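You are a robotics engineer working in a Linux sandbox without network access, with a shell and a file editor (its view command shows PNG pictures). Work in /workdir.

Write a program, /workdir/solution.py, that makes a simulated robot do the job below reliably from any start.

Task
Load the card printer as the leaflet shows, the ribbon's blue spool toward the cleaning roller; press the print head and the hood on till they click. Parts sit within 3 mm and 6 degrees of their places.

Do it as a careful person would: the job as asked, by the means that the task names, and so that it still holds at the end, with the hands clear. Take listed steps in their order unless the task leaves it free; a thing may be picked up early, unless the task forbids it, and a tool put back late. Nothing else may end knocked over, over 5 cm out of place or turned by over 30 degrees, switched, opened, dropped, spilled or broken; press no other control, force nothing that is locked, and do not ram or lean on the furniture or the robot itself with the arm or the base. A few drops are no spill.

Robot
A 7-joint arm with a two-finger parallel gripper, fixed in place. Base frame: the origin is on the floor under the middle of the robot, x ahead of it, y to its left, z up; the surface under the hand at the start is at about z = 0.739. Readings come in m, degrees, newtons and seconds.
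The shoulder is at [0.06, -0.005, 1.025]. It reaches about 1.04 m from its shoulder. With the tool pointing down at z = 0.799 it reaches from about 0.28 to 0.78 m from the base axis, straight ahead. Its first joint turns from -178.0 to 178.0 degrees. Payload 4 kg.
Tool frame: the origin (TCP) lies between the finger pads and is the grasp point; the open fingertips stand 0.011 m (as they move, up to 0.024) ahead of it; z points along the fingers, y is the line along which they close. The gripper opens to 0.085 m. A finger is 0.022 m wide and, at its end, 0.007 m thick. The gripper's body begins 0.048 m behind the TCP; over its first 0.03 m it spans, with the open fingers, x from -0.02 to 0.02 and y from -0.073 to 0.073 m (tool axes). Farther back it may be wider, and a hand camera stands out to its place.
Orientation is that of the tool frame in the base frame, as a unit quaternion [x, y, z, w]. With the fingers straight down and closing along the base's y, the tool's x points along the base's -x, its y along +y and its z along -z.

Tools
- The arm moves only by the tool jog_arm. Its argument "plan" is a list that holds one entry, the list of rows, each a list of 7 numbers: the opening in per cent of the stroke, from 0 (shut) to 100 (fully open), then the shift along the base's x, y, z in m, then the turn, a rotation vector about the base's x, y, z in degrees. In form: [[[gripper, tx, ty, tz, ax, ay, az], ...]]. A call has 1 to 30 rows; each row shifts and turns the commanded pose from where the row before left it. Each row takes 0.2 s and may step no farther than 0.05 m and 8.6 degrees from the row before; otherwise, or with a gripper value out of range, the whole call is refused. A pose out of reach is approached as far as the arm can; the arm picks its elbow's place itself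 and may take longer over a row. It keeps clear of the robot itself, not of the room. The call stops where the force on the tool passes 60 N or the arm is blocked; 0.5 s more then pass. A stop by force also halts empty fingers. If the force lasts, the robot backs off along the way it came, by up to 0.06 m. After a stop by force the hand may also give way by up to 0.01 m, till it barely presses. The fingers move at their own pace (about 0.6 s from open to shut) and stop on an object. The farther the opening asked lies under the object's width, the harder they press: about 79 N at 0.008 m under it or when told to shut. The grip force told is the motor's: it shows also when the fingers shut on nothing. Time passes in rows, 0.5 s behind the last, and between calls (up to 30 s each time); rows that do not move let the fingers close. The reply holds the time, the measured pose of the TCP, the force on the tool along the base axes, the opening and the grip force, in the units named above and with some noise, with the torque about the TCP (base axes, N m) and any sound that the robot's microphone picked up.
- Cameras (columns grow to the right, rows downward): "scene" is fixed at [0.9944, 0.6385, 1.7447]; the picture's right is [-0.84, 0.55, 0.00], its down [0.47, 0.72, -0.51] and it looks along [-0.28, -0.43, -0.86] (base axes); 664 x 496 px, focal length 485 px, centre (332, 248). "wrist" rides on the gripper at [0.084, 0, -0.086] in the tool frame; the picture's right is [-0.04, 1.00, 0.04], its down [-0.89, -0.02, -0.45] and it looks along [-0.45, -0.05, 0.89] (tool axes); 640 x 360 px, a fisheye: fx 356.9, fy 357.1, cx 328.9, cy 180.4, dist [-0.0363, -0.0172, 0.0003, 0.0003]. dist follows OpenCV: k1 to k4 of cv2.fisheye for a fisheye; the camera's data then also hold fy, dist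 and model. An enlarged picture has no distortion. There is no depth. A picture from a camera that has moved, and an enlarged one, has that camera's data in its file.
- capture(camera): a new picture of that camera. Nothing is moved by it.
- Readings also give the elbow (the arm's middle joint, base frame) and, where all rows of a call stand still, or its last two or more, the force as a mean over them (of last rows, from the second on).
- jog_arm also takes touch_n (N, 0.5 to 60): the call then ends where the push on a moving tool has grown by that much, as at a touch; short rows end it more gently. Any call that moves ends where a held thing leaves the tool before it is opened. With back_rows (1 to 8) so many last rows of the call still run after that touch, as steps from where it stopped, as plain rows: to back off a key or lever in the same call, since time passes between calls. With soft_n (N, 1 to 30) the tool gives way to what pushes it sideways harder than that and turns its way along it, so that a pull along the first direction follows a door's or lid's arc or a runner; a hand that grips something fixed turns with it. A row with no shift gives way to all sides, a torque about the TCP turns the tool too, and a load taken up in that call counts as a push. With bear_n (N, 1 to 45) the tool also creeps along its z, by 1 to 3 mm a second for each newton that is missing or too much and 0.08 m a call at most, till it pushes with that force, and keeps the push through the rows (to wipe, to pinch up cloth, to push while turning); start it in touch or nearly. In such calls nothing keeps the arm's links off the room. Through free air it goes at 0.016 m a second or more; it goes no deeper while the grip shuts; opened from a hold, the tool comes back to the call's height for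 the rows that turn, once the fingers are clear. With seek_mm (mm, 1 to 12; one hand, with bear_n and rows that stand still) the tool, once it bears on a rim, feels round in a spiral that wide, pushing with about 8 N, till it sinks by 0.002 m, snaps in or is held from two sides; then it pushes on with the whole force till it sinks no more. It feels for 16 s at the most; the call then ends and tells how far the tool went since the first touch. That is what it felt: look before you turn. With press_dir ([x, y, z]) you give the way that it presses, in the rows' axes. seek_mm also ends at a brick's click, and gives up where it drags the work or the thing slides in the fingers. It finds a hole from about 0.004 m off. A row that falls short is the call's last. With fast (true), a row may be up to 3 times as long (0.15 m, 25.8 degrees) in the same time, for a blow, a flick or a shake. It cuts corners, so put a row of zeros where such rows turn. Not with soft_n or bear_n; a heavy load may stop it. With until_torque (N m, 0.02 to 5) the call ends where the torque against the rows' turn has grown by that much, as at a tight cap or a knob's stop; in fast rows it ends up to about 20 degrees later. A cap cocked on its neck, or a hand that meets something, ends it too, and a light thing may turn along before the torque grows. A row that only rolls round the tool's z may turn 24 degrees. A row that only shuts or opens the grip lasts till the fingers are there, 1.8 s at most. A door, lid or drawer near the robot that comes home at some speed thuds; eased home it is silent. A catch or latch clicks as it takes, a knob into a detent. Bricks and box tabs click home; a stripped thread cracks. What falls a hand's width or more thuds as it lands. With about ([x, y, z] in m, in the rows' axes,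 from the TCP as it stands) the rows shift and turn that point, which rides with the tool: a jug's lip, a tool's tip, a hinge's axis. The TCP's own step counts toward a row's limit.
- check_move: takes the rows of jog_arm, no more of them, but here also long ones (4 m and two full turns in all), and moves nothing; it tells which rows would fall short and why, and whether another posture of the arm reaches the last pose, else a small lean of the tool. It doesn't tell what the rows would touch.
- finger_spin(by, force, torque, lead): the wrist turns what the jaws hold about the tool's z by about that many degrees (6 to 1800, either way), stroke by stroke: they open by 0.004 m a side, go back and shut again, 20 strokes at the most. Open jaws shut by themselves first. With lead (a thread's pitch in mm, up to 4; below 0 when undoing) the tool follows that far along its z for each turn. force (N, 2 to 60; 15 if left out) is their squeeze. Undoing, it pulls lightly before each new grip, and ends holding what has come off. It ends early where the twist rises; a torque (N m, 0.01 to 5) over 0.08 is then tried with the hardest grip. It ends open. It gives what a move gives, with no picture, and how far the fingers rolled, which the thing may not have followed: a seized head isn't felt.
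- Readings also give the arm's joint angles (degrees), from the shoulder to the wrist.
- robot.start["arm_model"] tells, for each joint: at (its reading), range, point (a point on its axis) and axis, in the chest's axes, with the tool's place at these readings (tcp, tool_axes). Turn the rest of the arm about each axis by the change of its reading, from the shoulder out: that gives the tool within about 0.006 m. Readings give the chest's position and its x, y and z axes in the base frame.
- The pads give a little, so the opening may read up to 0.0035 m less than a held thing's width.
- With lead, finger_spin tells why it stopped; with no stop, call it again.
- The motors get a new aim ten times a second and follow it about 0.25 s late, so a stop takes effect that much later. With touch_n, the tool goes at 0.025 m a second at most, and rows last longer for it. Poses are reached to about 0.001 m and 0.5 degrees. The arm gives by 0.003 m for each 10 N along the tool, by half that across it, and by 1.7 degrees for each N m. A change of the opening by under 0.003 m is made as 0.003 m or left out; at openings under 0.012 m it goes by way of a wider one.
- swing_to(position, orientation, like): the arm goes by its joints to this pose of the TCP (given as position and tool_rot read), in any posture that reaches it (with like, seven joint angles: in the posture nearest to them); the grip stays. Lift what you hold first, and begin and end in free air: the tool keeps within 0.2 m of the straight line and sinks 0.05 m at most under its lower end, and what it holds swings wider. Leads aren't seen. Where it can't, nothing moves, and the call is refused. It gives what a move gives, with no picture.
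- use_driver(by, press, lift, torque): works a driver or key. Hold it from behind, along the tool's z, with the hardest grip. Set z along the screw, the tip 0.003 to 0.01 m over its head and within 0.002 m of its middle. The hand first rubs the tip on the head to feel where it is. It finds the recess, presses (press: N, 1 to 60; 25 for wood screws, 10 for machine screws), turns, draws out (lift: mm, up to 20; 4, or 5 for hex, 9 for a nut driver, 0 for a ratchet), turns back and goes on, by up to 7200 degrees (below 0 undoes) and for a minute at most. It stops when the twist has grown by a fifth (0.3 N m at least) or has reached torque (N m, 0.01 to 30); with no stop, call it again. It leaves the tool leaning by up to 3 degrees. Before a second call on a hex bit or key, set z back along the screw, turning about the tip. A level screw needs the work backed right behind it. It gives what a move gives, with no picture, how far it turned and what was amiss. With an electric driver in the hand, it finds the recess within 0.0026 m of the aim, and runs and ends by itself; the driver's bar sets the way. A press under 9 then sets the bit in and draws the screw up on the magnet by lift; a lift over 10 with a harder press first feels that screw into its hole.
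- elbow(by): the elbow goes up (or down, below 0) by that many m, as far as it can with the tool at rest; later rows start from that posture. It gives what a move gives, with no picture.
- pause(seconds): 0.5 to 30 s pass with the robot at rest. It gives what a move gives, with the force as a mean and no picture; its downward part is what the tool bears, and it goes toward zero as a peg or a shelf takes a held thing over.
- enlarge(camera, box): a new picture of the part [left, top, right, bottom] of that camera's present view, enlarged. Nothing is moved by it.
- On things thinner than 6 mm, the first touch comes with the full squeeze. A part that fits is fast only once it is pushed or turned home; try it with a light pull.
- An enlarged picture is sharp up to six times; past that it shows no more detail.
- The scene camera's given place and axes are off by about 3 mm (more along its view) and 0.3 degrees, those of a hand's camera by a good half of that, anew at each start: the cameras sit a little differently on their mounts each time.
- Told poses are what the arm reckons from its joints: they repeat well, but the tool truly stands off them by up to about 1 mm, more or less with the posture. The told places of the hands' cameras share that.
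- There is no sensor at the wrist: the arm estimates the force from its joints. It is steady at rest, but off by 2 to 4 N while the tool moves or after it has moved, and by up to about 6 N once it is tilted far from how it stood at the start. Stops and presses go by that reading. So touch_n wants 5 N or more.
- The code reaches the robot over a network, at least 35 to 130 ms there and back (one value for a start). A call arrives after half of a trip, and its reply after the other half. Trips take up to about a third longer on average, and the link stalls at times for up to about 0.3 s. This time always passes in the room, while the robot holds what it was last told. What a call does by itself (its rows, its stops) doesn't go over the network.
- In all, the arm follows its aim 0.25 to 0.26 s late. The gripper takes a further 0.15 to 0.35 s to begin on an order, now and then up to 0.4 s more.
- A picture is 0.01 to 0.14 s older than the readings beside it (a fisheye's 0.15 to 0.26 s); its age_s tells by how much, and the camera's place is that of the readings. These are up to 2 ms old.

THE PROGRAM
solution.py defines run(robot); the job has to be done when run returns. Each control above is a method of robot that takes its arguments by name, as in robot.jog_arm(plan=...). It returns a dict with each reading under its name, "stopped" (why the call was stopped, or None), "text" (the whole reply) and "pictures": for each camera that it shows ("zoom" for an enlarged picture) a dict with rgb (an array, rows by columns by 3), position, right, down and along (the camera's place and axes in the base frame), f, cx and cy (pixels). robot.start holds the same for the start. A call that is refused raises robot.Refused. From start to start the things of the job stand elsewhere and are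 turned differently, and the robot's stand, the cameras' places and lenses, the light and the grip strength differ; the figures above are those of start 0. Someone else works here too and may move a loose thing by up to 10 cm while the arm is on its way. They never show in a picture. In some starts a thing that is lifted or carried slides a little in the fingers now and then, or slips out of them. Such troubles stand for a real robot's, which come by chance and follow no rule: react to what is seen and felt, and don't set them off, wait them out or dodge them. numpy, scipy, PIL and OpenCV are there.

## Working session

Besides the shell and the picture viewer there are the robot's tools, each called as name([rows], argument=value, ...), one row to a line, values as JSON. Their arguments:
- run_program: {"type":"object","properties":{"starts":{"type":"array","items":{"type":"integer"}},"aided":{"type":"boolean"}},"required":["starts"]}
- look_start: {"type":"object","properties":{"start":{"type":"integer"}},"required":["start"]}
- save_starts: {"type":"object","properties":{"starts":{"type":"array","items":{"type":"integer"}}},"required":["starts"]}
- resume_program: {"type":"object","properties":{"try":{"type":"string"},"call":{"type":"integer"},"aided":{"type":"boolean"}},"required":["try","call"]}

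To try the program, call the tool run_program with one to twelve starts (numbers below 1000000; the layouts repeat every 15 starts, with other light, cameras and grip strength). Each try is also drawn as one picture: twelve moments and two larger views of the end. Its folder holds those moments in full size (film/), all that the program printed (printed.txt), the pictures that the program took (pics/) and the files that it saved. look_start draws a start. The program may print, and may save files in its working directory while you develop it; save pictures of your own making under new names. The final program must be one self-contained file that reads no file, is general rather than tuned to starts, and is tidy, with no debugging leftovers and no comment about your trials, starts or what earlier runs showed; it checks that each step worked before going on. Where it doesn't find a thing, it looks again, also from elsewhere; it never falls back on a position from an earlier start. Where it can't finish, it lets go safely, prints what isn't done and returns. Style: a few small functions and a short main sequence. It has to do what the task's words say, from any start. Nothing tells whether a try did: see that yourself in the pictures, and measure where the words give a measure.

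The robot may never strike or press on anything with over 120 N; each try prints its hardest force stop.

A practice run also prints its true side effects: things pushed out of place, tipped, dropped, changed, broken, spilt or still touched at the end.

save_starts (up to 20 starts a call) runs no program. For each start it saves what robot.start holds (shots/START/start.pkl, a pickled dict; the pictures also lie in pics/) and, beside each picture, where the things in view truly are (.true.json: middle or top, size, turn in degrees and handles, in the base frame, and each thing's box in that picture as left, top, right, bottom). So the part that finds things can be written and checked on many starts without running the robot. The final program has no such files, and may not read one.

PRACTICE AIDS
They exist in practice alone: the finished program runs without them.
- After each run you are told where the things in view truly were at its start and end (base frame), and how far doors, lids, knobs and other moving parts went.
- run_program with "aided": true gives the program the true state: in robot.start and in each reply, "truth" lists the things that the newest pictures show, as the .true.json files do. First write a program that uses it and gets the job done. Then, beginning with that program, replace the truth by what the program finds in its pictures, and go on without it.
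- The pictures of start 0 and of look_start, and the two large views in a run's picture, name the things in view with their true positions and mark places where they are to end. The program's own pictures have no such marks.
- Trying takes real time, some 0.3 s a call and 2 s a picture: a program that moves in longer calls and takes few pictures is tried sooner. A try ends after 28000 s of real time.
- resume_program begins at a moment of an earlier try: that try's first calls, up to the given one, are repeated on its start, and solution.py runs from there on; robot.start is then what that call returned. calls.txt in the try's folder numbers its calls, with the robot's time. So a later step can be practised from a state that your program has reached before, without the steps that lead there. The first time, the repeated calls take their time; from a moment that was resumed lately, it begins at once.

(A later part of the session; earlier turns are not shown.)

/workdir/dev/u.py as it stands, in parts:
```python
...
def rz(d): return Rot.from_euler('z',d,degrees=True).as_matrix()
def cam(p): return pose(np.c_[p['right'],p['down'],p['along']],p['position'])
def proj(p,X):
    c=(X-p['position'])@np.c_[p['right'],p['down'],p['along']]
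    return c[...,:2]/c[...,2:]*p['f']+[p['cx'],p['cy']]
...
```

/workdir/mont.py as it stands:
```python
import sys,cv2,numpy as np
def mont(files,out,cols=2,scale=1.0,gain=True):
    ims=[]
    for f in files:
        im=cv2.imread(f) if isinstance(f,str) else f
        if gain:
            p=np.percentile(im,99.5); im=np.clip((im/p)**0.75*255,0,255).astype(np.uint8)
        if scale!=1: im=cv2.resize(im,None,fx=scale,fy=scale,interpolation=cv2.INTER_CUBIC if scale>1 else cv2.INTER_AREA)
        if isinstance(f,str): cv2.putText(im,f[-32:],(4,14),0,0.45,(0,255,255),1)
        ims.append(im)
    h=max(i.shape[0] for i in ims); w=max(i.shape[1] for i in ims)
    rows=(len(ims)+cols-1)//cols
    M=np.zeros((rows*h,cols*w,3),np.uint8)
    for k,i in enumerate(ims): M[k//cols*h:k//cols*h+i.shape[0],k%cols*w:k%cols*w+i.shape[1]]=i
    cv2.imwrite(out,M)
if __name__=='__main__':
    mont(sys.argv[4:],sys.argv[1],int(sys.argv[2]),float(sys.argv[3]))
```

View /tmp/a.png

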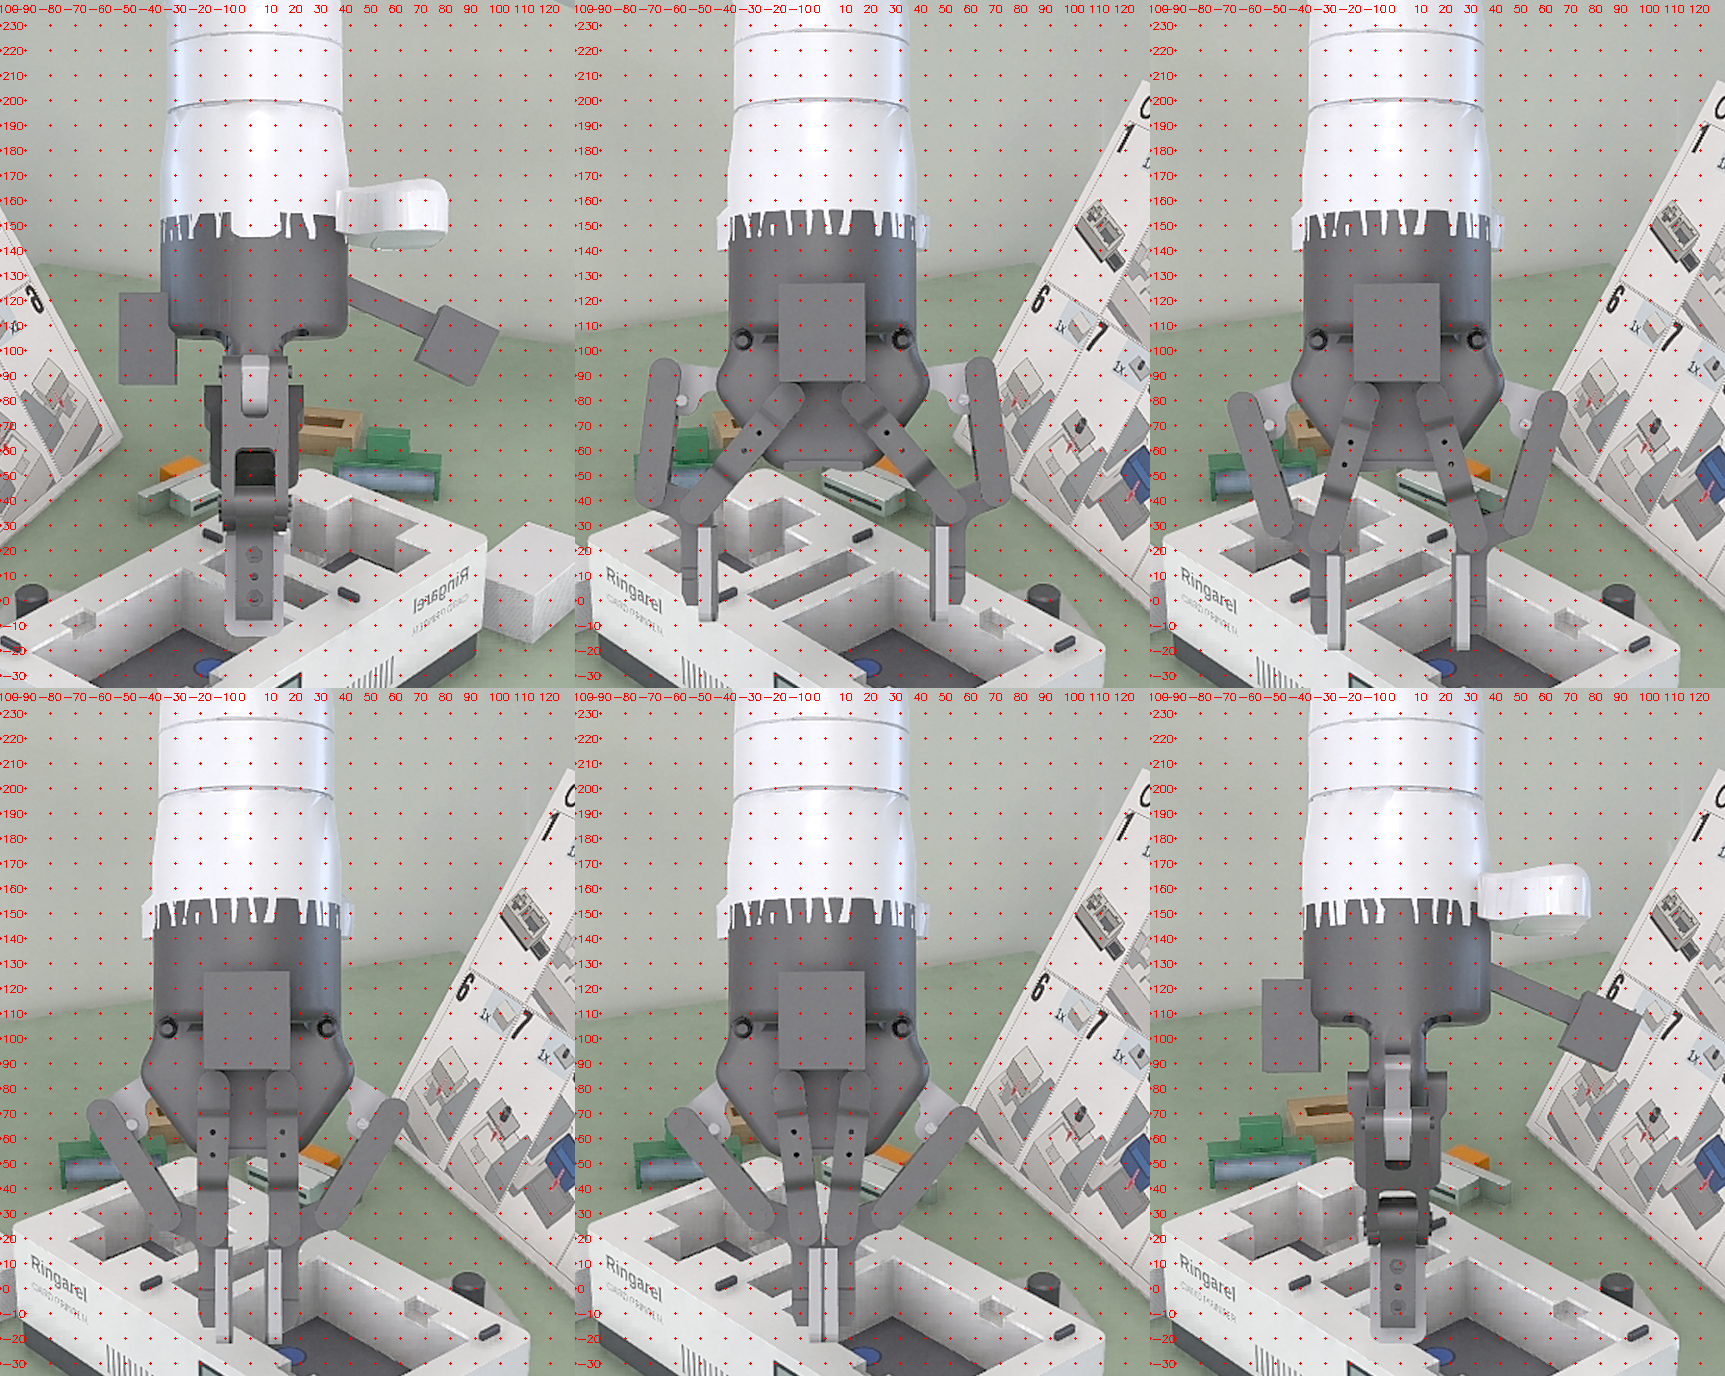

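View /tmp/b.png

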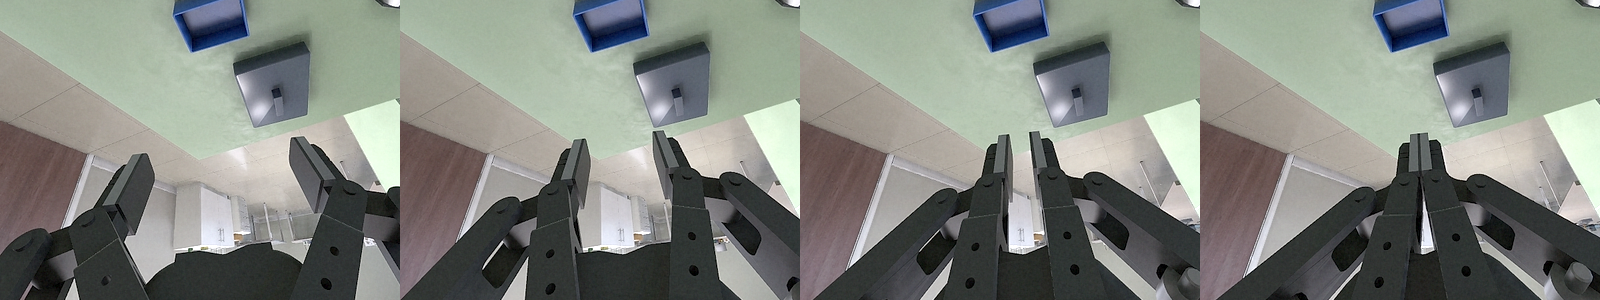

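```bash
cd /workdir/dev; cat > p1_geometry.py <<'E'
# ---------------------------------------------------------------- geometry

def shift(x=0.0, y=0.0, z=0.0):
    pose = np.eye(4)
    pose[:3, 3] = x, y, z
    return pose


def turn(x=0.0, y=0.0, z=0.0):
    """Pose of a rotation vector in degrees."""
    pose = np.eye(4)
    pose[:3, :3] = cv2.Rodrigues(np.radians([x, y, z], dtype=float))[0]
    return pose


def frame(x, y, z, origin):
    return np.r_[np.c_[x, y, z, origin], [[0, 0, 0, 1.0]]]


def nudge(step):
    """Pose of a shift (m), a turn (degrees) and, if there is a seventh number, a growth."""
    growth = 1 + step[6] if len(step) > 6 else 1
    return shift(*step[:3]) @ turn(*step[3:6]) @ np.diag([growth, growth, growth, 1])


def apply(pose, points):
    return points @ pose[:3, :3].T + pose[:3, 3]


def unit(vectors):
    return vectors / np.maximum(norm(vectors, axis=-1, keepdims=True), 1e-12)


def difference(start, end):
    """Shift (m) and turn (degrees), along the base's axes, from one pose to another."""
    rotation = Rotation.from_matrix(end[:3, :3] @ start[:3, :3].T)
    return end[:3, 3] - start[:3, 3], rotation.as_rotvec(degrees=True)


def spread(low, high, spacing):
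    """Points strung evenly between two ends, which are left out."""
    count = max(1, round(norm(high - low) / spacing))
    return low + np.outer((np.arange(count) + 0.5) / count, high - low)


class Solid:
    """A convex outline in mm, drawn out along an axis."""

    def __init__(self, paint, outline, span, axis, scale):
        self.paint = paint
        low, high = (np.roll(np.c_[outline, [end] * len(outline)], axis + 1, 1) * scale * MM for end in sorted(span))
        up = np.eye(3)[axis]
        sides = unit(np.cross(np.roll(low, -1, 0) - low, up))
        self.corners = np.r_[low, high]
        self.normals = np.r_[sides, [up, -up]]
        self.offsets = (self.corners @ self.normals.T).max(0)
        self.edges = [edge for i in range(len(outline)) for edge in (
            (low[i - 1], low[i], sides[i - 1], -up), (high[i - 1], high[i], sides[i - 1], up),
            (low[i], high[i], sides[i - 1], sides[i]))]

    def distance(self, points):
        return (self.normals @ points.T - self.offsets[:, None]).max(0)

    def enter(self, points, rays):
        """Share of each ray's length at which it enters the solid; infinite where it misses."""
        room, rate = self.offsets[:, None] - self.normals @ points.T, self.normals @ rays.T + 1e-12
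        first = np.where(rate < 0, room / rate, 0).max(0)
        last = np.where(rate > 0, room / rate, 1).min(0)
        return np.where(first < last, first, np.inf)

    def skin(self, spacing):
        """Points over the surface, with their normals."""
        low, high = self.corners.min(0), self.corners.max(0)
        axes = [spread(low[i:i + 1], high[i:i + 1], spacing)[:, 0] for i in range(3)]
        found = []
        for axis, sign in product(range(3), (-1, 1)):
            starts = np.array(list(product(*[[sign] if i == axis else axes[i] for i in range(3)])))
            ray = -2.0 * sign * np.eye(3)[[axis]]
            share = self.enter(starts, ray)
            points = starts[share < 1] + share[share < 1, None] * ray
            normals = self.normals[(points @ self.normals.T - self.offsets).argmax(1)]
            found.append(np.c_[points, normals][sign * normals[:, axis] > 0.7])
        return np.concatenate(found)


class Shape:
    """A union of solids, with sample points on its skin and on its edges."""

    def __init__(self, pieces, scale=1.0, spacing=3 * MM):
        self.solids = [Solid(*piece, scale) for piece in pieces]
        self.corners = np.concatenate([solid.corners for solid in self.solids])
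        self.middle = (self.corners.min(0) + self.corners.max(0)) / 2
        self.radius = norm(self.corners - self.middle, axis=1).max()
        skin = np.concatenate([solid.skin(1.5 * spacing) for solid in self.solids])
        skin = skin[self.paint_at(skin[:, :3] + HAIR * skin[:, 3:]) < 0]
        self.skin, self.normals = np.split(np.random.default_rng(0).permutation(skin), 2, 1)
        self.paints = self.paint_at(self.skin - HAIR * self.normals)
        edges = np.array([(point, unit(b - a), left, right) for solid in self.solids
                          for a, b, left, right in solid.edges for point in spread(a, b, spacing)])
        own, beside, across, opposite = (self.paint_at(edges[:, 0] + HAIR * (i * edges[:, 2] + j * edges[:, 3]))
                                         for i, j in ((-1, -1), (1, -1), (-1, 1), (1, 1)))
        self.edges = edges[(opposite < 0) & ((beside == own) == (across == own))]

    def paint_at(self, points):
        paints = np.full(len(points), -1)
        for solid in self.solids:
            paints[solid.distance(points) < 0] = solid.paint
        return paints

    def distance(self, points):
        return np.min([solid.distance(points) for solid in self.solids], 0)

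    def hides(self, points, eye):
        starts = points + MM * unit(eye - points)
        return np.any([solid.enter(starts, eye - starts) < 1 for solid in self.solids], 0)


def box(paint, x, y, z):
    """A span given as one number reaches that far to both sides."""
    (x0, x1), (y0, y1), z = (sorted(span) if np.ndim(span) else (-span, span) for span in (x, y, z))
    return [(paint, [(x0, y0), (x1, y0), (x1, y1), (x0, y1)], z, 2)]


def pair(paint, x, y, z):
    return box(paint, x, y, z) + box(paint, x, (-y[0], -y[1]), z)


def drum(paint, middle, radius, span, axis):
    angles = np.linspace(0, 2 * np.pi, 24, endpoint=False)
    return [(paint, middle + radius * np.c_[np.cos(angles), np.sin(angles)], span, axis)]


E
cat > dimfit.py <<'E'
from u import *
from itertools import product
from numpy.linalg import norm,inv
from scipy.spatial.transform import Rotation
MM=1e-3;HAIR=2e-4
TABLE,WHITE,DARK,GREEN,BLUE,PINK,CYAN,ORANGE,METAL,SLATE,BROWN=range(11)
exec(open('p1_geometry.py').read())
def matches(shape,T,pic,C,rng,occl=()):
    eye=C[:3,3]; e=apply(inv(T),eye); E=shape.edges
    v=unit(e-E[:,0]); a=(v*E[:,2]).sum(1); b=(v*E[:,3]).sum(1); sharp=(E[:,2]*E[:,3]).sum(1)<.8
    keep=np.where(sharp,(a>0)|(b>0),a*b<0); idx=np.flatnonzero(keep); idx=idx[~shape.hides(E[idx,0],e)]
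    pr=lambda X:(lambda c:c[...,:2]/c[...,2:]*pic['f']+[pic['cx']-.5,pic['cy']-.5])(apply(inv(C)@T,X))
    uv=pr(E[idx,0]); t=unit(pr(E[idx,0]+1e-3*E[idx,1])-uv); n=t[:,::-1]*[1,-1]
    H,W=pic['rgb'].shape[:2]
    ok=(uv>8).all(1)&(uv<[W-8,H-8]).all(1); idx,uv,t,n=idx[ok],uv[ok],t[ok],n[ok]
    if not len(idx): return idx,uv,n,np.zeros(0),np.zeros(0)
    if 'im' not in pic: pic['im']=cv2.GaussianBlur(pic['rgb'].astype(np.float32),(0,0),.9)
    ds=np.arange(-rng-1,rng+1.1,.5)
    prof=sum(cv2.remap(pic['im'],*np.moveaxis((uv[:,None]+ds[:,None]*n[:,None]+k*t[:,None]).astype(np.float32),-1,0),cv2.INTER_LINEAR) for k in (-3,-1.5,0,1.5,3))/5
    g=norm(prof[:,2:]-prof[:,:-2],axis=2); d=ds[1:-1]
    peak=(g[:,1:-1]>=g[:,:-2])&(g[:,1:-1]>g[:,2:])
    s=np.where(peak,np.sqrt(g[:,1:-1])*np.exp(-(d[1:-1]/rng)**2),0); j=s.argmax(1)+1; r=np.arange(len(j))
    off=d[j]+.25*(g[r,j-1]-g[r,j+1])/np.minimum(g[r,j-1]-2*g[r,j]+g[r,j+1],-1e-6)
    st=np.where(s.max(1)>0,g[r,j],0)
    return idx,uv,n,np.where(st>0,off,0),st
def draw(shape,T,pic,C,zoom=1.5):
    idx,uv,n,off,st=matches(shape,T,pic,C,3)
    im=pic['rgb'][...,::-1]; im=np.clip((im/np.percentile(im,99.5))**.6*255,0,255).astype(np.uint8)
    lo=np.maximum(uv.min(0)-15,0).astype(int); hi=(uv.max(0)+15).astype(int)
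    im=im[lo[1]:hi[1],lo[0]:hi[0]]; zoom=zoom*440/max(im.shape)
    im=cv2.resize(im,None,fx=zoom,fy=zoom,interpolation=cv2.INTER_CUBIC)
    for p in uv: cv2.circle(im,tuple(np.round((p-lo+.5)*zoom-.5).astype(int)),1,(0,0,255),-1)
    return im
def fitdims(build,dims,sig,groups,ranges=(8,6,4,3,3,2,2),camfree=True,spacing=3e-3,posesig=(5e-3,5e-3,1e-3,.01,.01,3,1e-5)):
    """groups: list of dict(T,pics,corr)"""
    keys=list(dims); dims=dict(dims); d0=dict(dims)
    for rng in ranges:
        S=Shape(build(**dims),1,spacing)
        def raw(dd): return np.array([(a,b) for p in build(**dd) for a,b,_,_ in Solid(*p,1).edges])
        R0=raw(dims); P=S.edges[:,0]
        ab=R0[:,1]-R0[:,0]; tt=np.clip(((P[:,None]-R0[:,0])*ab).sum(2)/(ab*ab).sum(1),0,1); own=norm(R0[:,0]+tt[...,None]*ab-P[:,None],axis=2).argmin(1); tt=tt[np.arange(len(P)),own][:,None]
        dP=[]
        for k in keys:
            R1=raw({**dims,k:dims[k]+.01})-R0; dP.append((R1[own,0]*(1-tt)+R1[own,1]*tt)*100)
        N=len(keys)+13*len(groups); A=np.zeros((N,N)); B=np.zeros(N); res=[]
        for gi,g in enumerate(groups):
            for pic in g['pics']:
                C=cam(pic)@nudge(g['corr']); T=g['T']
                idx,uv,n,off,st=matches(S,T,pic,C,rng)
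                if not len(idx): continue
                f=lambda X,T,C:(((lambda c:c[...,:2]/c[...,2:]*pic['f']+[pic['cx']-.5,pic['cy']-.5])(apply(inv(C)@T,X))-uv)*n).sum(1)
                J=np.zeros((len(idx),N))
                for i in range(len(keys)): J[:,i]=f(P[idx]+.01*dP[i][idx],T,C)*100
                o=len(keys)+13*gi
                for i in range(7): J[:,o+i]=f(P[idx],T@nudge(np.eye(7)[i]*1e-5),C)*1e5
                for i in range(6): J[:,o+7+i]=f(P[idx],T,C@nudge(np.eye(6)[i]*1e-5))*1e5
                w=np.clip((st-1.5)/4,0,1)/(1+(off/(rng/3))**2)*.1
                A+=J.T@(J*w[:,None]); B+=J.T@(w*off); res.append(off[st>4])
        pri=np.r_[[sig.get(k,3) for k in keys],np.concatenate([np.r_[g.get('sig',posesig),np.array([2e-3]*3+[.2]*3)*(1 if camfree else 1e-4)] for g in groups])]
        cur=np.r_[[dims[k]-d0[k] for k in keys],np.concatenate([np.r_[np.zeros(7),g['corr'] if camfree else np.zeros(6)] for g in groups])]
        Cov=inv(A+np.diag(pri**-2.)); x=Cov@(B-cur/pri**2)
        for i,k in enumerate(keys): dims[k]+=x[i]
        for gi,g in enumerate(groups):
            o=len(keys)+13*gi; g['T']=g['T']@nudge(x[o:o+7]); g['corr']=g['corr']+x[o+7:o+13]
    print('res',np.median(abs(np.concatenate(res))),' '.join(f'{k}={dims[k]:.2f}({np.sqrt(Cov[i,i]):.2f})' for i,k in enumerate(keys)))
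    return dims,Shape(build(**dims),1,spacing)
E
cat > fit1.py <<'E'
from dimfit import *
st,log=pickle.load(open('../runs/005_start6/log.pkl','rb'))
def printer(x0,x1,W,H,h0,h1,hw,hz,r0,r1,rw,rz_,s0,s1,sw,sz,b0,b1,bw,bz,n0,n1,nw,nz,t1,tw,tz,p0,p1,pw,pz,a0,a1,c0,c1,py0,py1,ph):
    out=[]
    strips=[(x0+10,h0,0),(h0,r0,hw),(r0,r1,rw),(r1,h1,hw),(h1,s0,0),(s0,s1,sw),(s1,b0,0),(b0,n0,bw),(n0,n1,nw),(n1,b1,bw),(b1,x1-10,0)]
    for a,b,w in strips: out+=pair(WHITE,(a,b),(w,W),(15,H))
    out+=box(WHITE,(x0,x0+10),W-10,(15,H))+box(WHITE,(x1-10,x1),W-10,(15,H))
    for x,y in product((x0+10,x1-10),(W-10,10-W)): out+=drum(WHITE,np.array((x,y)),10,(15,H),2)
    out+=box(DARK,(h0,h1),hw,(15,hz))+box(DARK,(s0,s1),sw,(15,sz))+box(DARK,(b0,b1),bw,(15,bz))
    out+=pair(WHITE,(r0,r1),(hw,rw),(15,rz_))+pair(WHITE,(n0,n1),(bw,nw),(15,nz))
    out+=pair(DARK,(x1-3,t1),(pw,tw),(0,tz))+box(DARK,(x1-3,p0),pw,(0,tz))+box(DARK,(p1,t1),pw,(0,tz))+box(DARK,(p0,p1),pw,(0,pz))
    out+=pair(DARK,(a0,a1),(py0,py1),(H,ph))+pair(DARK,(c0,c1),(py0,py1),(H,ph))
    return out
dims=dict(x0=-206.5,x1=100.3,W=75,H=88,h0=-192.5,h1=-106,hw=27.4,hz=40,r0=-166.8,r1=-131,rw=55.5,rz_=52,s0=-85.8,s1=-61,sw=40.4,sz=58,b0=-48,b1=76.7,bw=44.4,bz=42,n0=25,n1=43.7,nw=55.4,nz=78,t1=206.5,tw=40,tz=18,p0=107,p1=200,pw=30.5,pz=10,a0=-89,a1=-85,c0=81.5,c1=85.5,py0=47.5,py1=62.5,ph=93)
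k=424/413
g=dict(T=pose(rz(-70.2)*k,[.61,-.09,.7485]),pics=[l['pic'] for l in log[4:18]],corr=np.zeros(6))
if __name__=='__main__':
    d,S=fitdims(printer,dims,{k:.01 for k in dims},[g],(12,8,6,4),spacing=5e-3,posesig=(5e-3,5e-3,5e-3,.01,.01,3,1e-5))
    print(g['T'],g['corr'])
    d,S=fitdims(printer,dims,dict(x0=.01,H=.01),[g],(8,8,6,6,4,3,3,2),spacing=5e-3)
    print(g['T'],g['corr'])
    pickle.dump((g['T'],g['corr']),open('/tmp/corr6.pkl','wb'))
    mont([draw(S,g['T'],log[i]['pic'],cam(log[i]['pic'])@nudge(g['corr']),2) for i in (5,13,14,16)],'/tmp/a.png',2,1,False)
E
time python3 fit1.py
```

```text
res 0.5812722891569138 x0=-206.50(0.01) x1=100.30(0.01) W=75.00(0.01) H=88.00(0.01) h0=-192.50(0.01) h1=-106.00(0.01) hw=27.40(0.01) hz=40.00(0.01) r0=-166.80(0.01) r1=-131.00(0.01) rw=55.50(0.01) rz_=52.00(0.01) s0=-85.80(0.01) s1=-61.00(0.01) sw=40.40(0.01) sz=58.00(0.01) b0=-48.00(0.01) b1=76.70(0.01) bw=44.40(0.01) bz=42.00(0.01) n0=25.00(0.01) n1=43.70(0.01) nw=55.40(0.01) nz=78.00(0.01) t1=206.50(0.01) tw=40.00(0.01) tz=18.00(0.01) p0=107.00(0.01) p1=200.00(0.01) pw=30.50(0.01) pz=10.00(0.01) a0=-89.00(0.01) a1=-85.00(0.01) c0=81.50(0.01) c1=85.50(0.01) py0=47.50(0.01) py1=62.50(0.01) ph=93.00(0.01)
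[[ 0.3479  0.9659 -0.0001  0.61  ]
 [-0.9659  0.3479  0.0007 -0.0891]
 [ 0.0007 -0.0001  1.0266  0.7484]
 [ 0.      0.      0.      1.    ]] [-0.0005  0.0022 -0.0039  0.0742  0.01   -0.0333]
res 0.32350675761699677 x0=-206.50(0.01) x1=101.27(0.19) W=75.34(0.07) H=88.00(0.01) h0=-192.47(0.24) h1=-105.81(0.22) hw=27.47(0.10) hz=40.00(3.00) r0=-167.12(0.21) r1=-131.09(0.22) rw=55.91(0.17) rz_=50.67(0.77) s0=-85.60(0.19) s1=-60.76(0.20) sw=40.40(0.17) sz=58.00(3.00) b0=-47.72(0.19) b1=77.38(0.21) bw=44.51(0.08) bz=42.00(3.00) n0=25.38(0.29) n1=44.31(0.30) nw=55.38(0.20) nz=79.57(0.75) t1=207.36(0.44) tw=40.21(0.18) tz=23.51(0.53) p0=106.27(0.47) p1=199.24(0.43) pw=30.37(0.18) pz=10.00(3.00) a0=-88.98(0.28) a1=-84.63(0.29) c0=81.32(0.31) c1=85.68(0.28) py0=46.47(0.24) py1=61.87(0.29) ph=93.52(0.39)
[[ 0.3484  0.9657 -0.      0.6099]
 [-0.9657  0.3484  0.0003 -0.0887]
 [ 0.0003 -0.0001  1.0266  0.7478]
 [ 0.      0.      0.      1.    ]] [-0.001   0.0016 -0.0042 -0.0373  0.0953 -0.0069]
real	0m6.405s
user	0m8.944s
sys	0m0.468s
```

View /tmp/a.png

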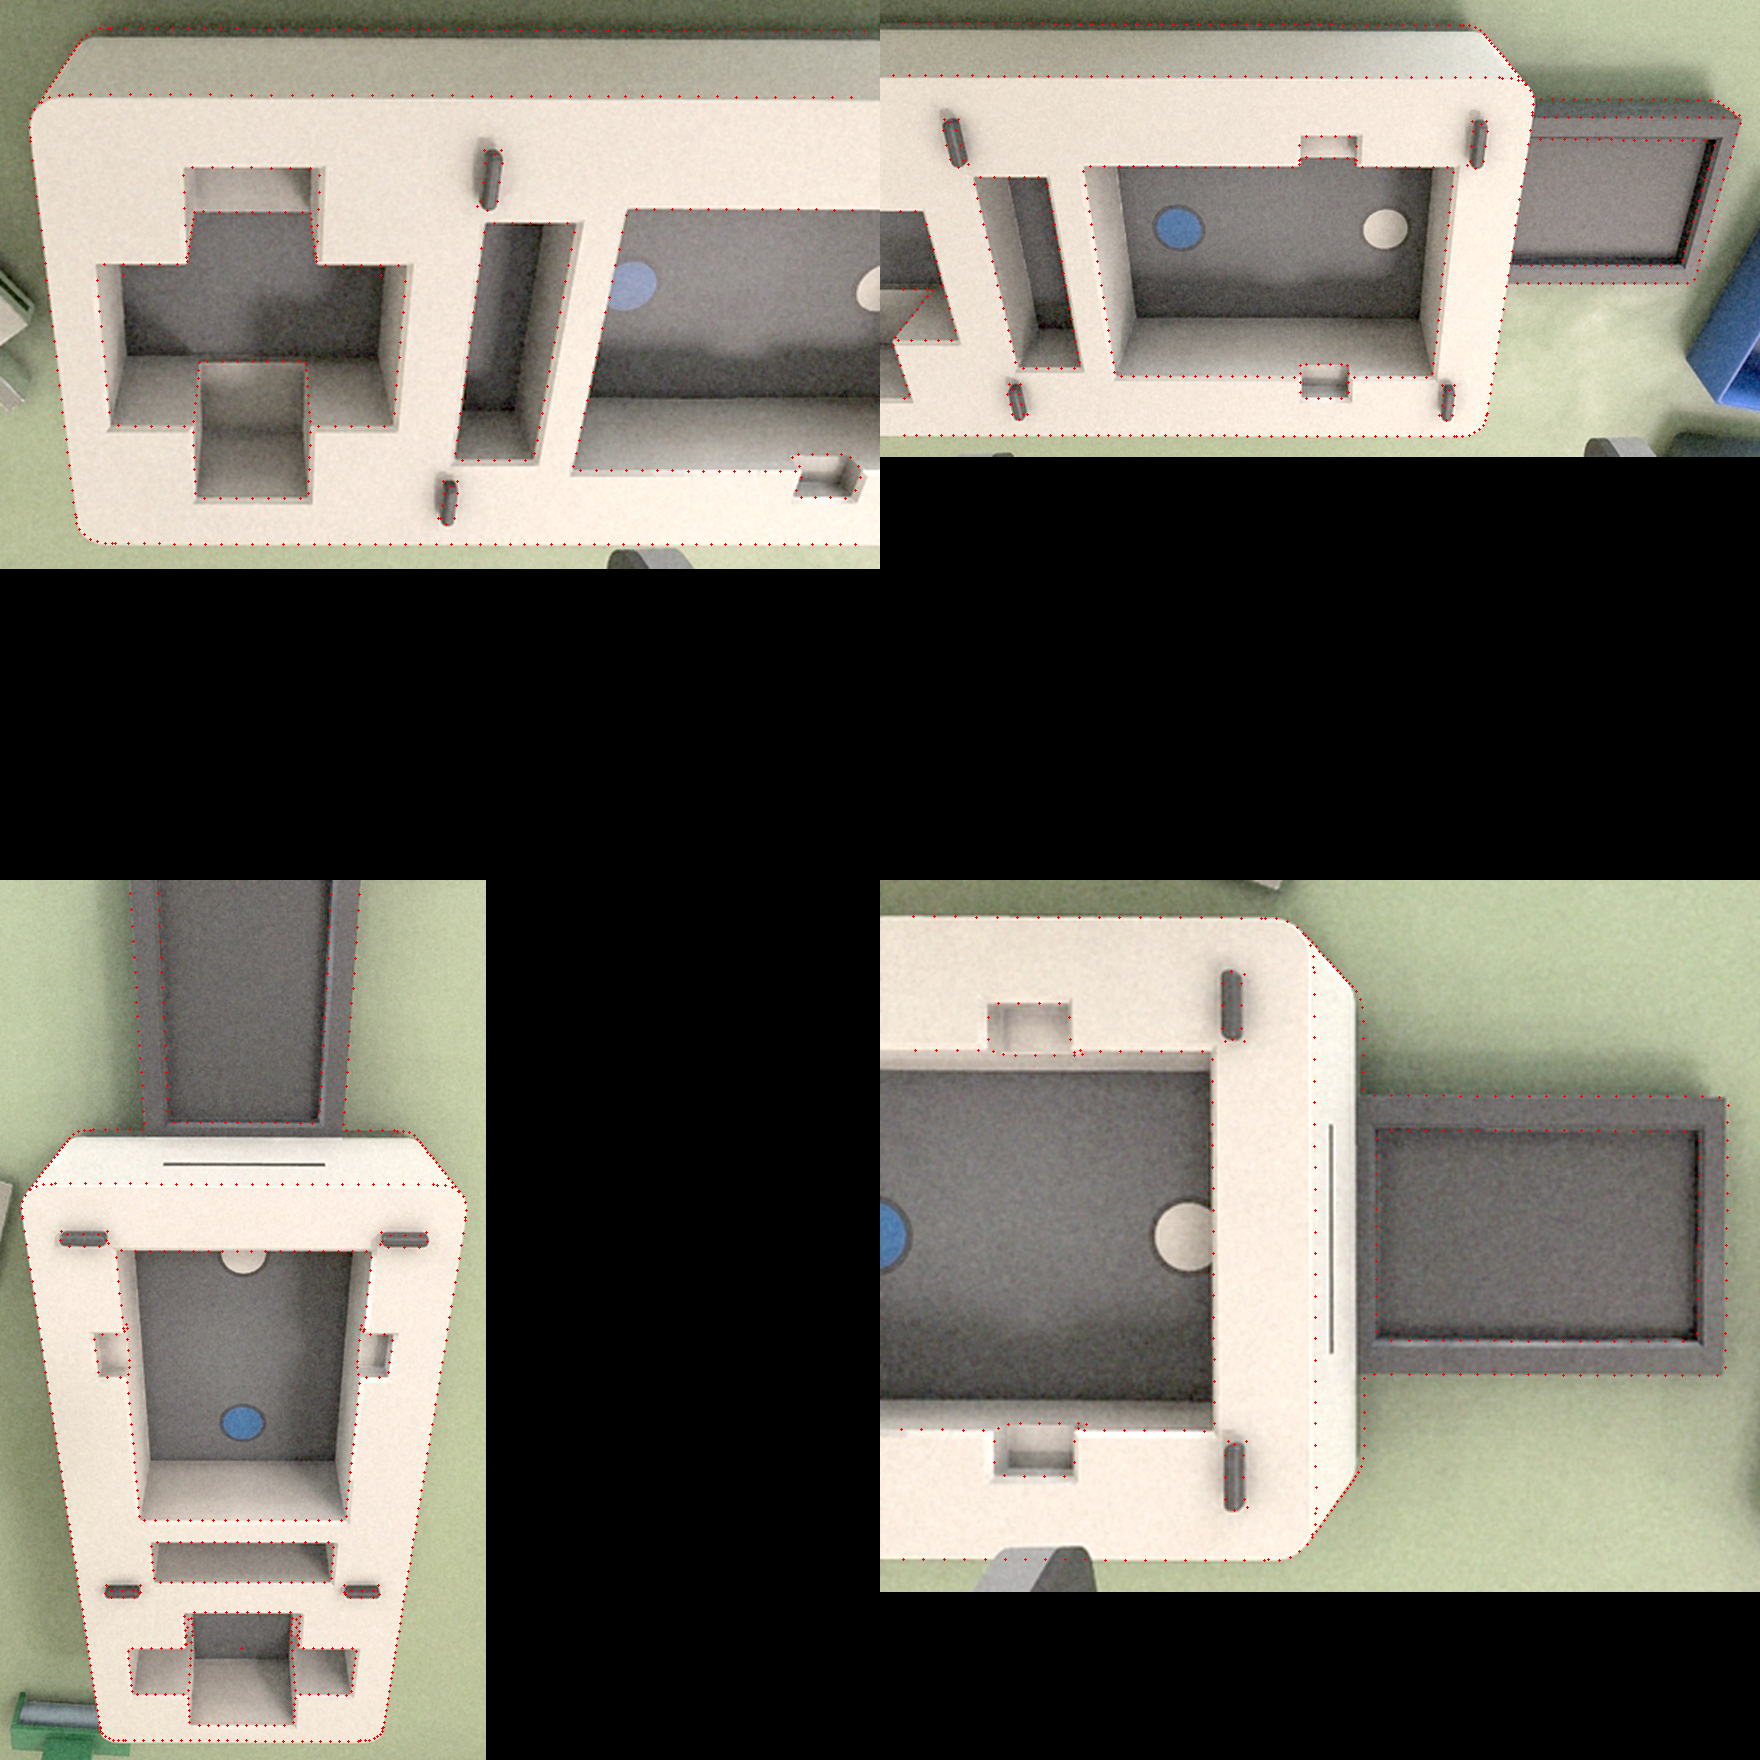

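```bash
cd /workdir/dev; python3 - <<'E'
s=open('p1_geometry.py').read()
s=s.replace("""        self.edges = edges[(opposite < 0) & ((beside == own) == (across == own))]
""","""        buried = (beside >= 0) & (across >= 0) & (opposite >= 0)
        seam = (opposite < 0) & ((beside == own) != (across == own))
        self.edges = edges[~buried & ~seam]
""")
open('p1_geometry.py','w').write(s)
s=open('dimfit.py').read()
s=s.replace("np.where(sharp,(a>0)|(b>0),a*b<0)","sharp|(a*b<0)")
open('dimfit.py','w').write(s)
s=open('fit1.py').read()
s=s.replace("for a,b,w in strips: out+=pair(WHITE,(a,b),(w,W),(15,H))","for a,b,w in strips: out+=pair(WHITE,(a,b),(w,W-10),(15,H-1.5))\n    out+=pair(WHITE,(x0+10,x1-10),(W-10,W),(15,H))").replace("(H,ph)","(H-1.5,ph)").replace("(15,","(Z,").replace("py1,ph):","py1,ph,Z):").replace("ph=93)","ph=93,Z=22)").replace("hz=40","hz=50").replace("tz=18","tz=23").replace("pz=10","pz=14")
s=s.replace("dict(x0=.01,H=.01),[g],(8,8,","dict(x0=.01,H=.01,hz=9,sz=9,bz=9),[g],(12,12,8,8,")
s=s.replace("2) for i in (5,13,14,16)],'/tmp/a.png',2,1,False)","2) for i in (5,13)],'/tmp/a.png',2,1,False)")
s=s.replace("(12,8,6,4),spacing=5e-3,","(12,8,6,4),spacing=5e-3,").replace("    print(g['T'],g['corr'])\n","",1)
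open('fit1.py','w').write(s)
E
python3 fit1.py | tail -5
cat > fit2.py <<'E'
from dimfit import *
st,log=pickle.load(open('../runs/005_start6/log.pkl','rb'))
TP,corr=pickle.load(open('/tmp/corr6.pkl','rb'))
def load(f):
    p=json.load(open(f+'.json')); p={k:np.array(v) if isinstance(v,list) else v for k,v in p.items()}; p['rgb']=cv2.imread(f+'.png')[...,::-1].copy(); return p
def roller(X,Y,z0,z1,leg,tx,ty,H,rc,rr): return box(GREEN,X,Y,(z0,z1))+pair(GREEN,X,(leg,Y),(0,z0))+box(GREEN,tx,ty,(z1,H))+drum(METAL,np.array((rc,0)),rr,(-leg,leg),1)
def cassette(X,Y,w,h,b0,b1,bz0,bz1,t0,t1,ty,H,ax,az,ar,ar2,ay,cx,cz,cr,cr2,rz,r0,r1,r2):
    return pair(DARK,X,(w,Y),(0,h))+box(DARK,(b0,b1),w,(bz0,bz1))+box(DARK,(t0,t1),ty,(bz1,H))+drum(PINK,np.array((az,ax)),ar,(-ay,ay),1)+drum(BLUE,np.array((az,ax)),ar2,(ay,w),1)+drum(BLUE,np.array((az,ax)),ar2,(-ay,-w),1)+drum(DARK,np.array((cz,cx)),cr,(-ay,ay),1)+drum(WHITE,np.array((cz,cx)),cr2,(ay,w),1)+drum(WHITE,np.array((cz,cx)),cr2,(-ay,-w),1)+box(PINK,(r0,r1),ay,(rz-.5,rz))+box(CYAN,(r1,r2),ay,(rz-.5,rz))
def head(X,Y,z0,z1,bx,by,tx,ty,H): return box(METAL,X,Y,(z0,z1))+box(METAL,bx,by,(0,z0))+box(ORANGE,tx,ty,(z1,H))
def hood(X,Y,h,tx,ty,H): return box(SLATE,X,Y,(0,h))+box(SLATE,tx,ty,(h,H))
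def weight(X,Y,h,r,H): return box(METAL,X,Y,(0,h))+drum(DARK,np.zeros(2),r,(h,H),2)
def catcher(X,Y,x,y,h,H): return pair(BLUE,X,(y,Y),(0,H))+box(BLUE,(x,X),y,(0,H))+box(BLUE,(-x,-X),y,(0,H))+box(BLUE,x,y,(0,h))
jobs=[('cleaning roller',roller,dict(X=12,Y=40,z0=28,z1=32,leg=36,tx=6,ty=16,H=50,rc=14,rr=10),(18,19,20),11,50),
('ribbon cassette',cassette,dict(X=62,Y=44,w=41,h=36,b0=-17,b1=-5,bz0=26,bz1=36,t0=-17,t1=-5,ty=16,H=66,ax=-40,az=20,ar=17,ar2=18,ay=30,cx=46,cz=20,cr=10,cr2=12,rz=4,r0=-10,r1=8,r2=26),(28,29,16,17),12,66),
('print head',head,dict(X=9,Y=55,z0=26,z1=34,bx=7,by=32,tx=6,ty=14,H=55),(21,23,4,7),9,55),
('printer hood',hood,dict(X=91,Y=66,h=36,tx=25,ty=6,H=58),(26,27),15,58),
('card weight',weight,dict(X=42.5,Y=26.8,h=5,r=10,H=28),(30,31,12),14,28),
('card catcher',catcher,dict(X=46,Y=30,x=43,y=27,h=3,H=36),(24,25,17),13,36)]
ims=[]
for name,b,d,ids,z,H in jobs:
    gs=[]
    for s,pics,c in ((6,[log[i]['pic'] for i in ids],corr),(1,[load(f'../runs/003_start1/pics/{z:03d}_zoom')],np.zeros(6))):
        t=LAY[s][name];k=LAY[s]['card printer']['size'][0]/413
        cands=[pose(k*rz(t['yaw']+f)@turn(0,sg*t['tilt'],0)[:3,:3],t['centre'])@shift(0,0,-H/2e3) for sg in (1,-1) for f in (0,)]
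        if t['tilt']:
            p=pics[0]; sc=[np.diff(p['rgb'][tuple(proj(p,apply(T,np.array([0,0,.046])))[::-1].astype(int))][[2,0]].astype(int))[0] for T in cands]; T=cands[int(np.argmax(sc))]; print('sign',np.argmax(sc))
        else: T=cands[0]; T[2,3]=TP[2,3] if s==6 else T[2,3]
        gs.append(dict(T=T,pics=pics,corr=c.copy(),sig=(5e-3,5e-3,5e-3,3,.3,.3,1e-5) if t['tilt'] else (5e-3,5e-3,1e-4,.01,.01,3,1e-5)))
    import io,contextlib
    with contextlib.redirect_stdout(io.StringIO()):
        fitdims(b,d,{k:.01 for k in d},gs[1:],(40,30,30,20,20,12,8),camfree=False)
        fitdims(b,d,{k:.01 for k in d},gs[:1],(12,8,6),camfree=False)
    print(name)
    d,S=fitdims(b,d,{},gs,(12,10,8,6,6,4,4,3),camfree=False,spacing=2e-3)
    for g,i in ((gs[0],0),(gs[0],1),(gs[1],0)): ims.append(draw(S,g['T'],g['pics'][i],cam(g['pics'][i])@nudge(g['corr']),.75))
mont(ims,'/tmp/b.png',6,1,False)
E
python3 fit2.py
```

```text
res 0.28419940173625946 x0=-206.50(0.01) x1=100.55(0.17) W=75.03(0.06) H=88.00(0.01) h0=-192.86(0.19) h1=-106.19(0.19) hw=27.51(0.08) hz=46.19(0.48) r0=-167.54(0.18) r1=-131.47(0.19) rw=56.04(0.13) rz_=50.15(0.53) s0=-85.93(0.16) s1=-61.03(0.16) sw=40.48(0.13) sz=59.80(0.44) b0=-48.01(0.16) b1=77.12(0.17) bw=44.51(0.07) bz=45.78(0.30) n0=25.11(0.26) n1=44.06(0.26) nw=55.55(0.16) nz=85.74(0.60) t1=206.96(0.40) tw=40.21(0.17) tz=22.68(0.47) p0=105.90(0.33) p1=198.96(0.33) pw=30.40(0.12) pz=22.21(0.54) a0=-88.88(0.24) a1=-85.30(0.23) c0=81.30(0.25) c1=85.02(0.27) py0=46.94(0.23) py1=61.64(0.24) ph=93.36(0.33) Z=24.01(0.58)
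[[ 0.3485  0.9657 -0.0001  0.61  ]
 [-0.9657  0.3485  0.0002 -0.0889]
 [ 0.0002  0.      1.0266  0.7488]
 [ 0.      0.      0.      1.    ]] [-0.0011  0.0012 -0.004  -0.0981  0.105  -0.0054]
cleaning roller
res 0.49233463034033775 X=12.03(3.00) Y=40.00(3.00) z0=27.98(3.00) z1=31.95(3.00) leg=36.00(3.00) tx=6.01(3.00) ty=16.00(3.00) H=49.98(3.00) rc=13.98(3.00) rr=10.03(3.00)
ribbon cassette
res 0.5904059521853924 X=62.02(3.00) Y=44.00(3.00) w=41.00(3.00) h=36.00(3.00) b0=-16.93(3.00) b1=-4.86(3.00) bz0=25.99(3.00) bz1=35.99(3.00) t0=-16.92(3.00) t1=-4.92(3.00) ty=16.00(3.00) H=65.99(3.00) ax=-39.75(3.00) az=19.99(3.00) ar=16.99(3.00) ar2=18.00(3.00) ay=30.00(3.00) cx=46.22(3.00) cz=19.99(3.00) cr=10.00(3.00) cr2=12.00(3.00) rz=3.96(3.00) r0=-9.99(3.00) r1=8.25(3.00) r2=26.11(3.00)
sign 0
sign 0
print head
res 1.6029134504497051 X=9.10(3.00) Y=55.00(3.00) z0=26.05(3.00) z1=33.95(3.00) bx=7.04(3.00) by=32.00(3.00) tx=6.02(3.00) ty=14.01(3.00) H=54.98(3.00)
printer hood
res nan X=91.00(3.00) Y=66.00(3.00) h=36.00(3.00) tx=25.00(3.00) ty=6.00(3.00) H=58.00(3.00)
card weight
res 0.5647308081388474 X=42.51(3.00) Y=26.80(3.00) h=4.98(3.00) r=10.00(3.00) H=28.00(3.00)
card catcher
res 3.1460326313972473 X=46.02(3.00) Y=30.01(3.00) x=42.99(3.00) y=26.99(3.00) h=2.99(3.00) H=35.96(3.00)
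numpy/_core/fromnumeric.py:3860: RuntimeWarning: Mean of empty slice.
  return _methods._mean(a, axis=axis, dtype=dtype,
numpy/_core/_methods.py:144: RuntimeWarning: invalid value encountered in scalar divide
  ret = ret.dtype.type(ret / rcount)
```

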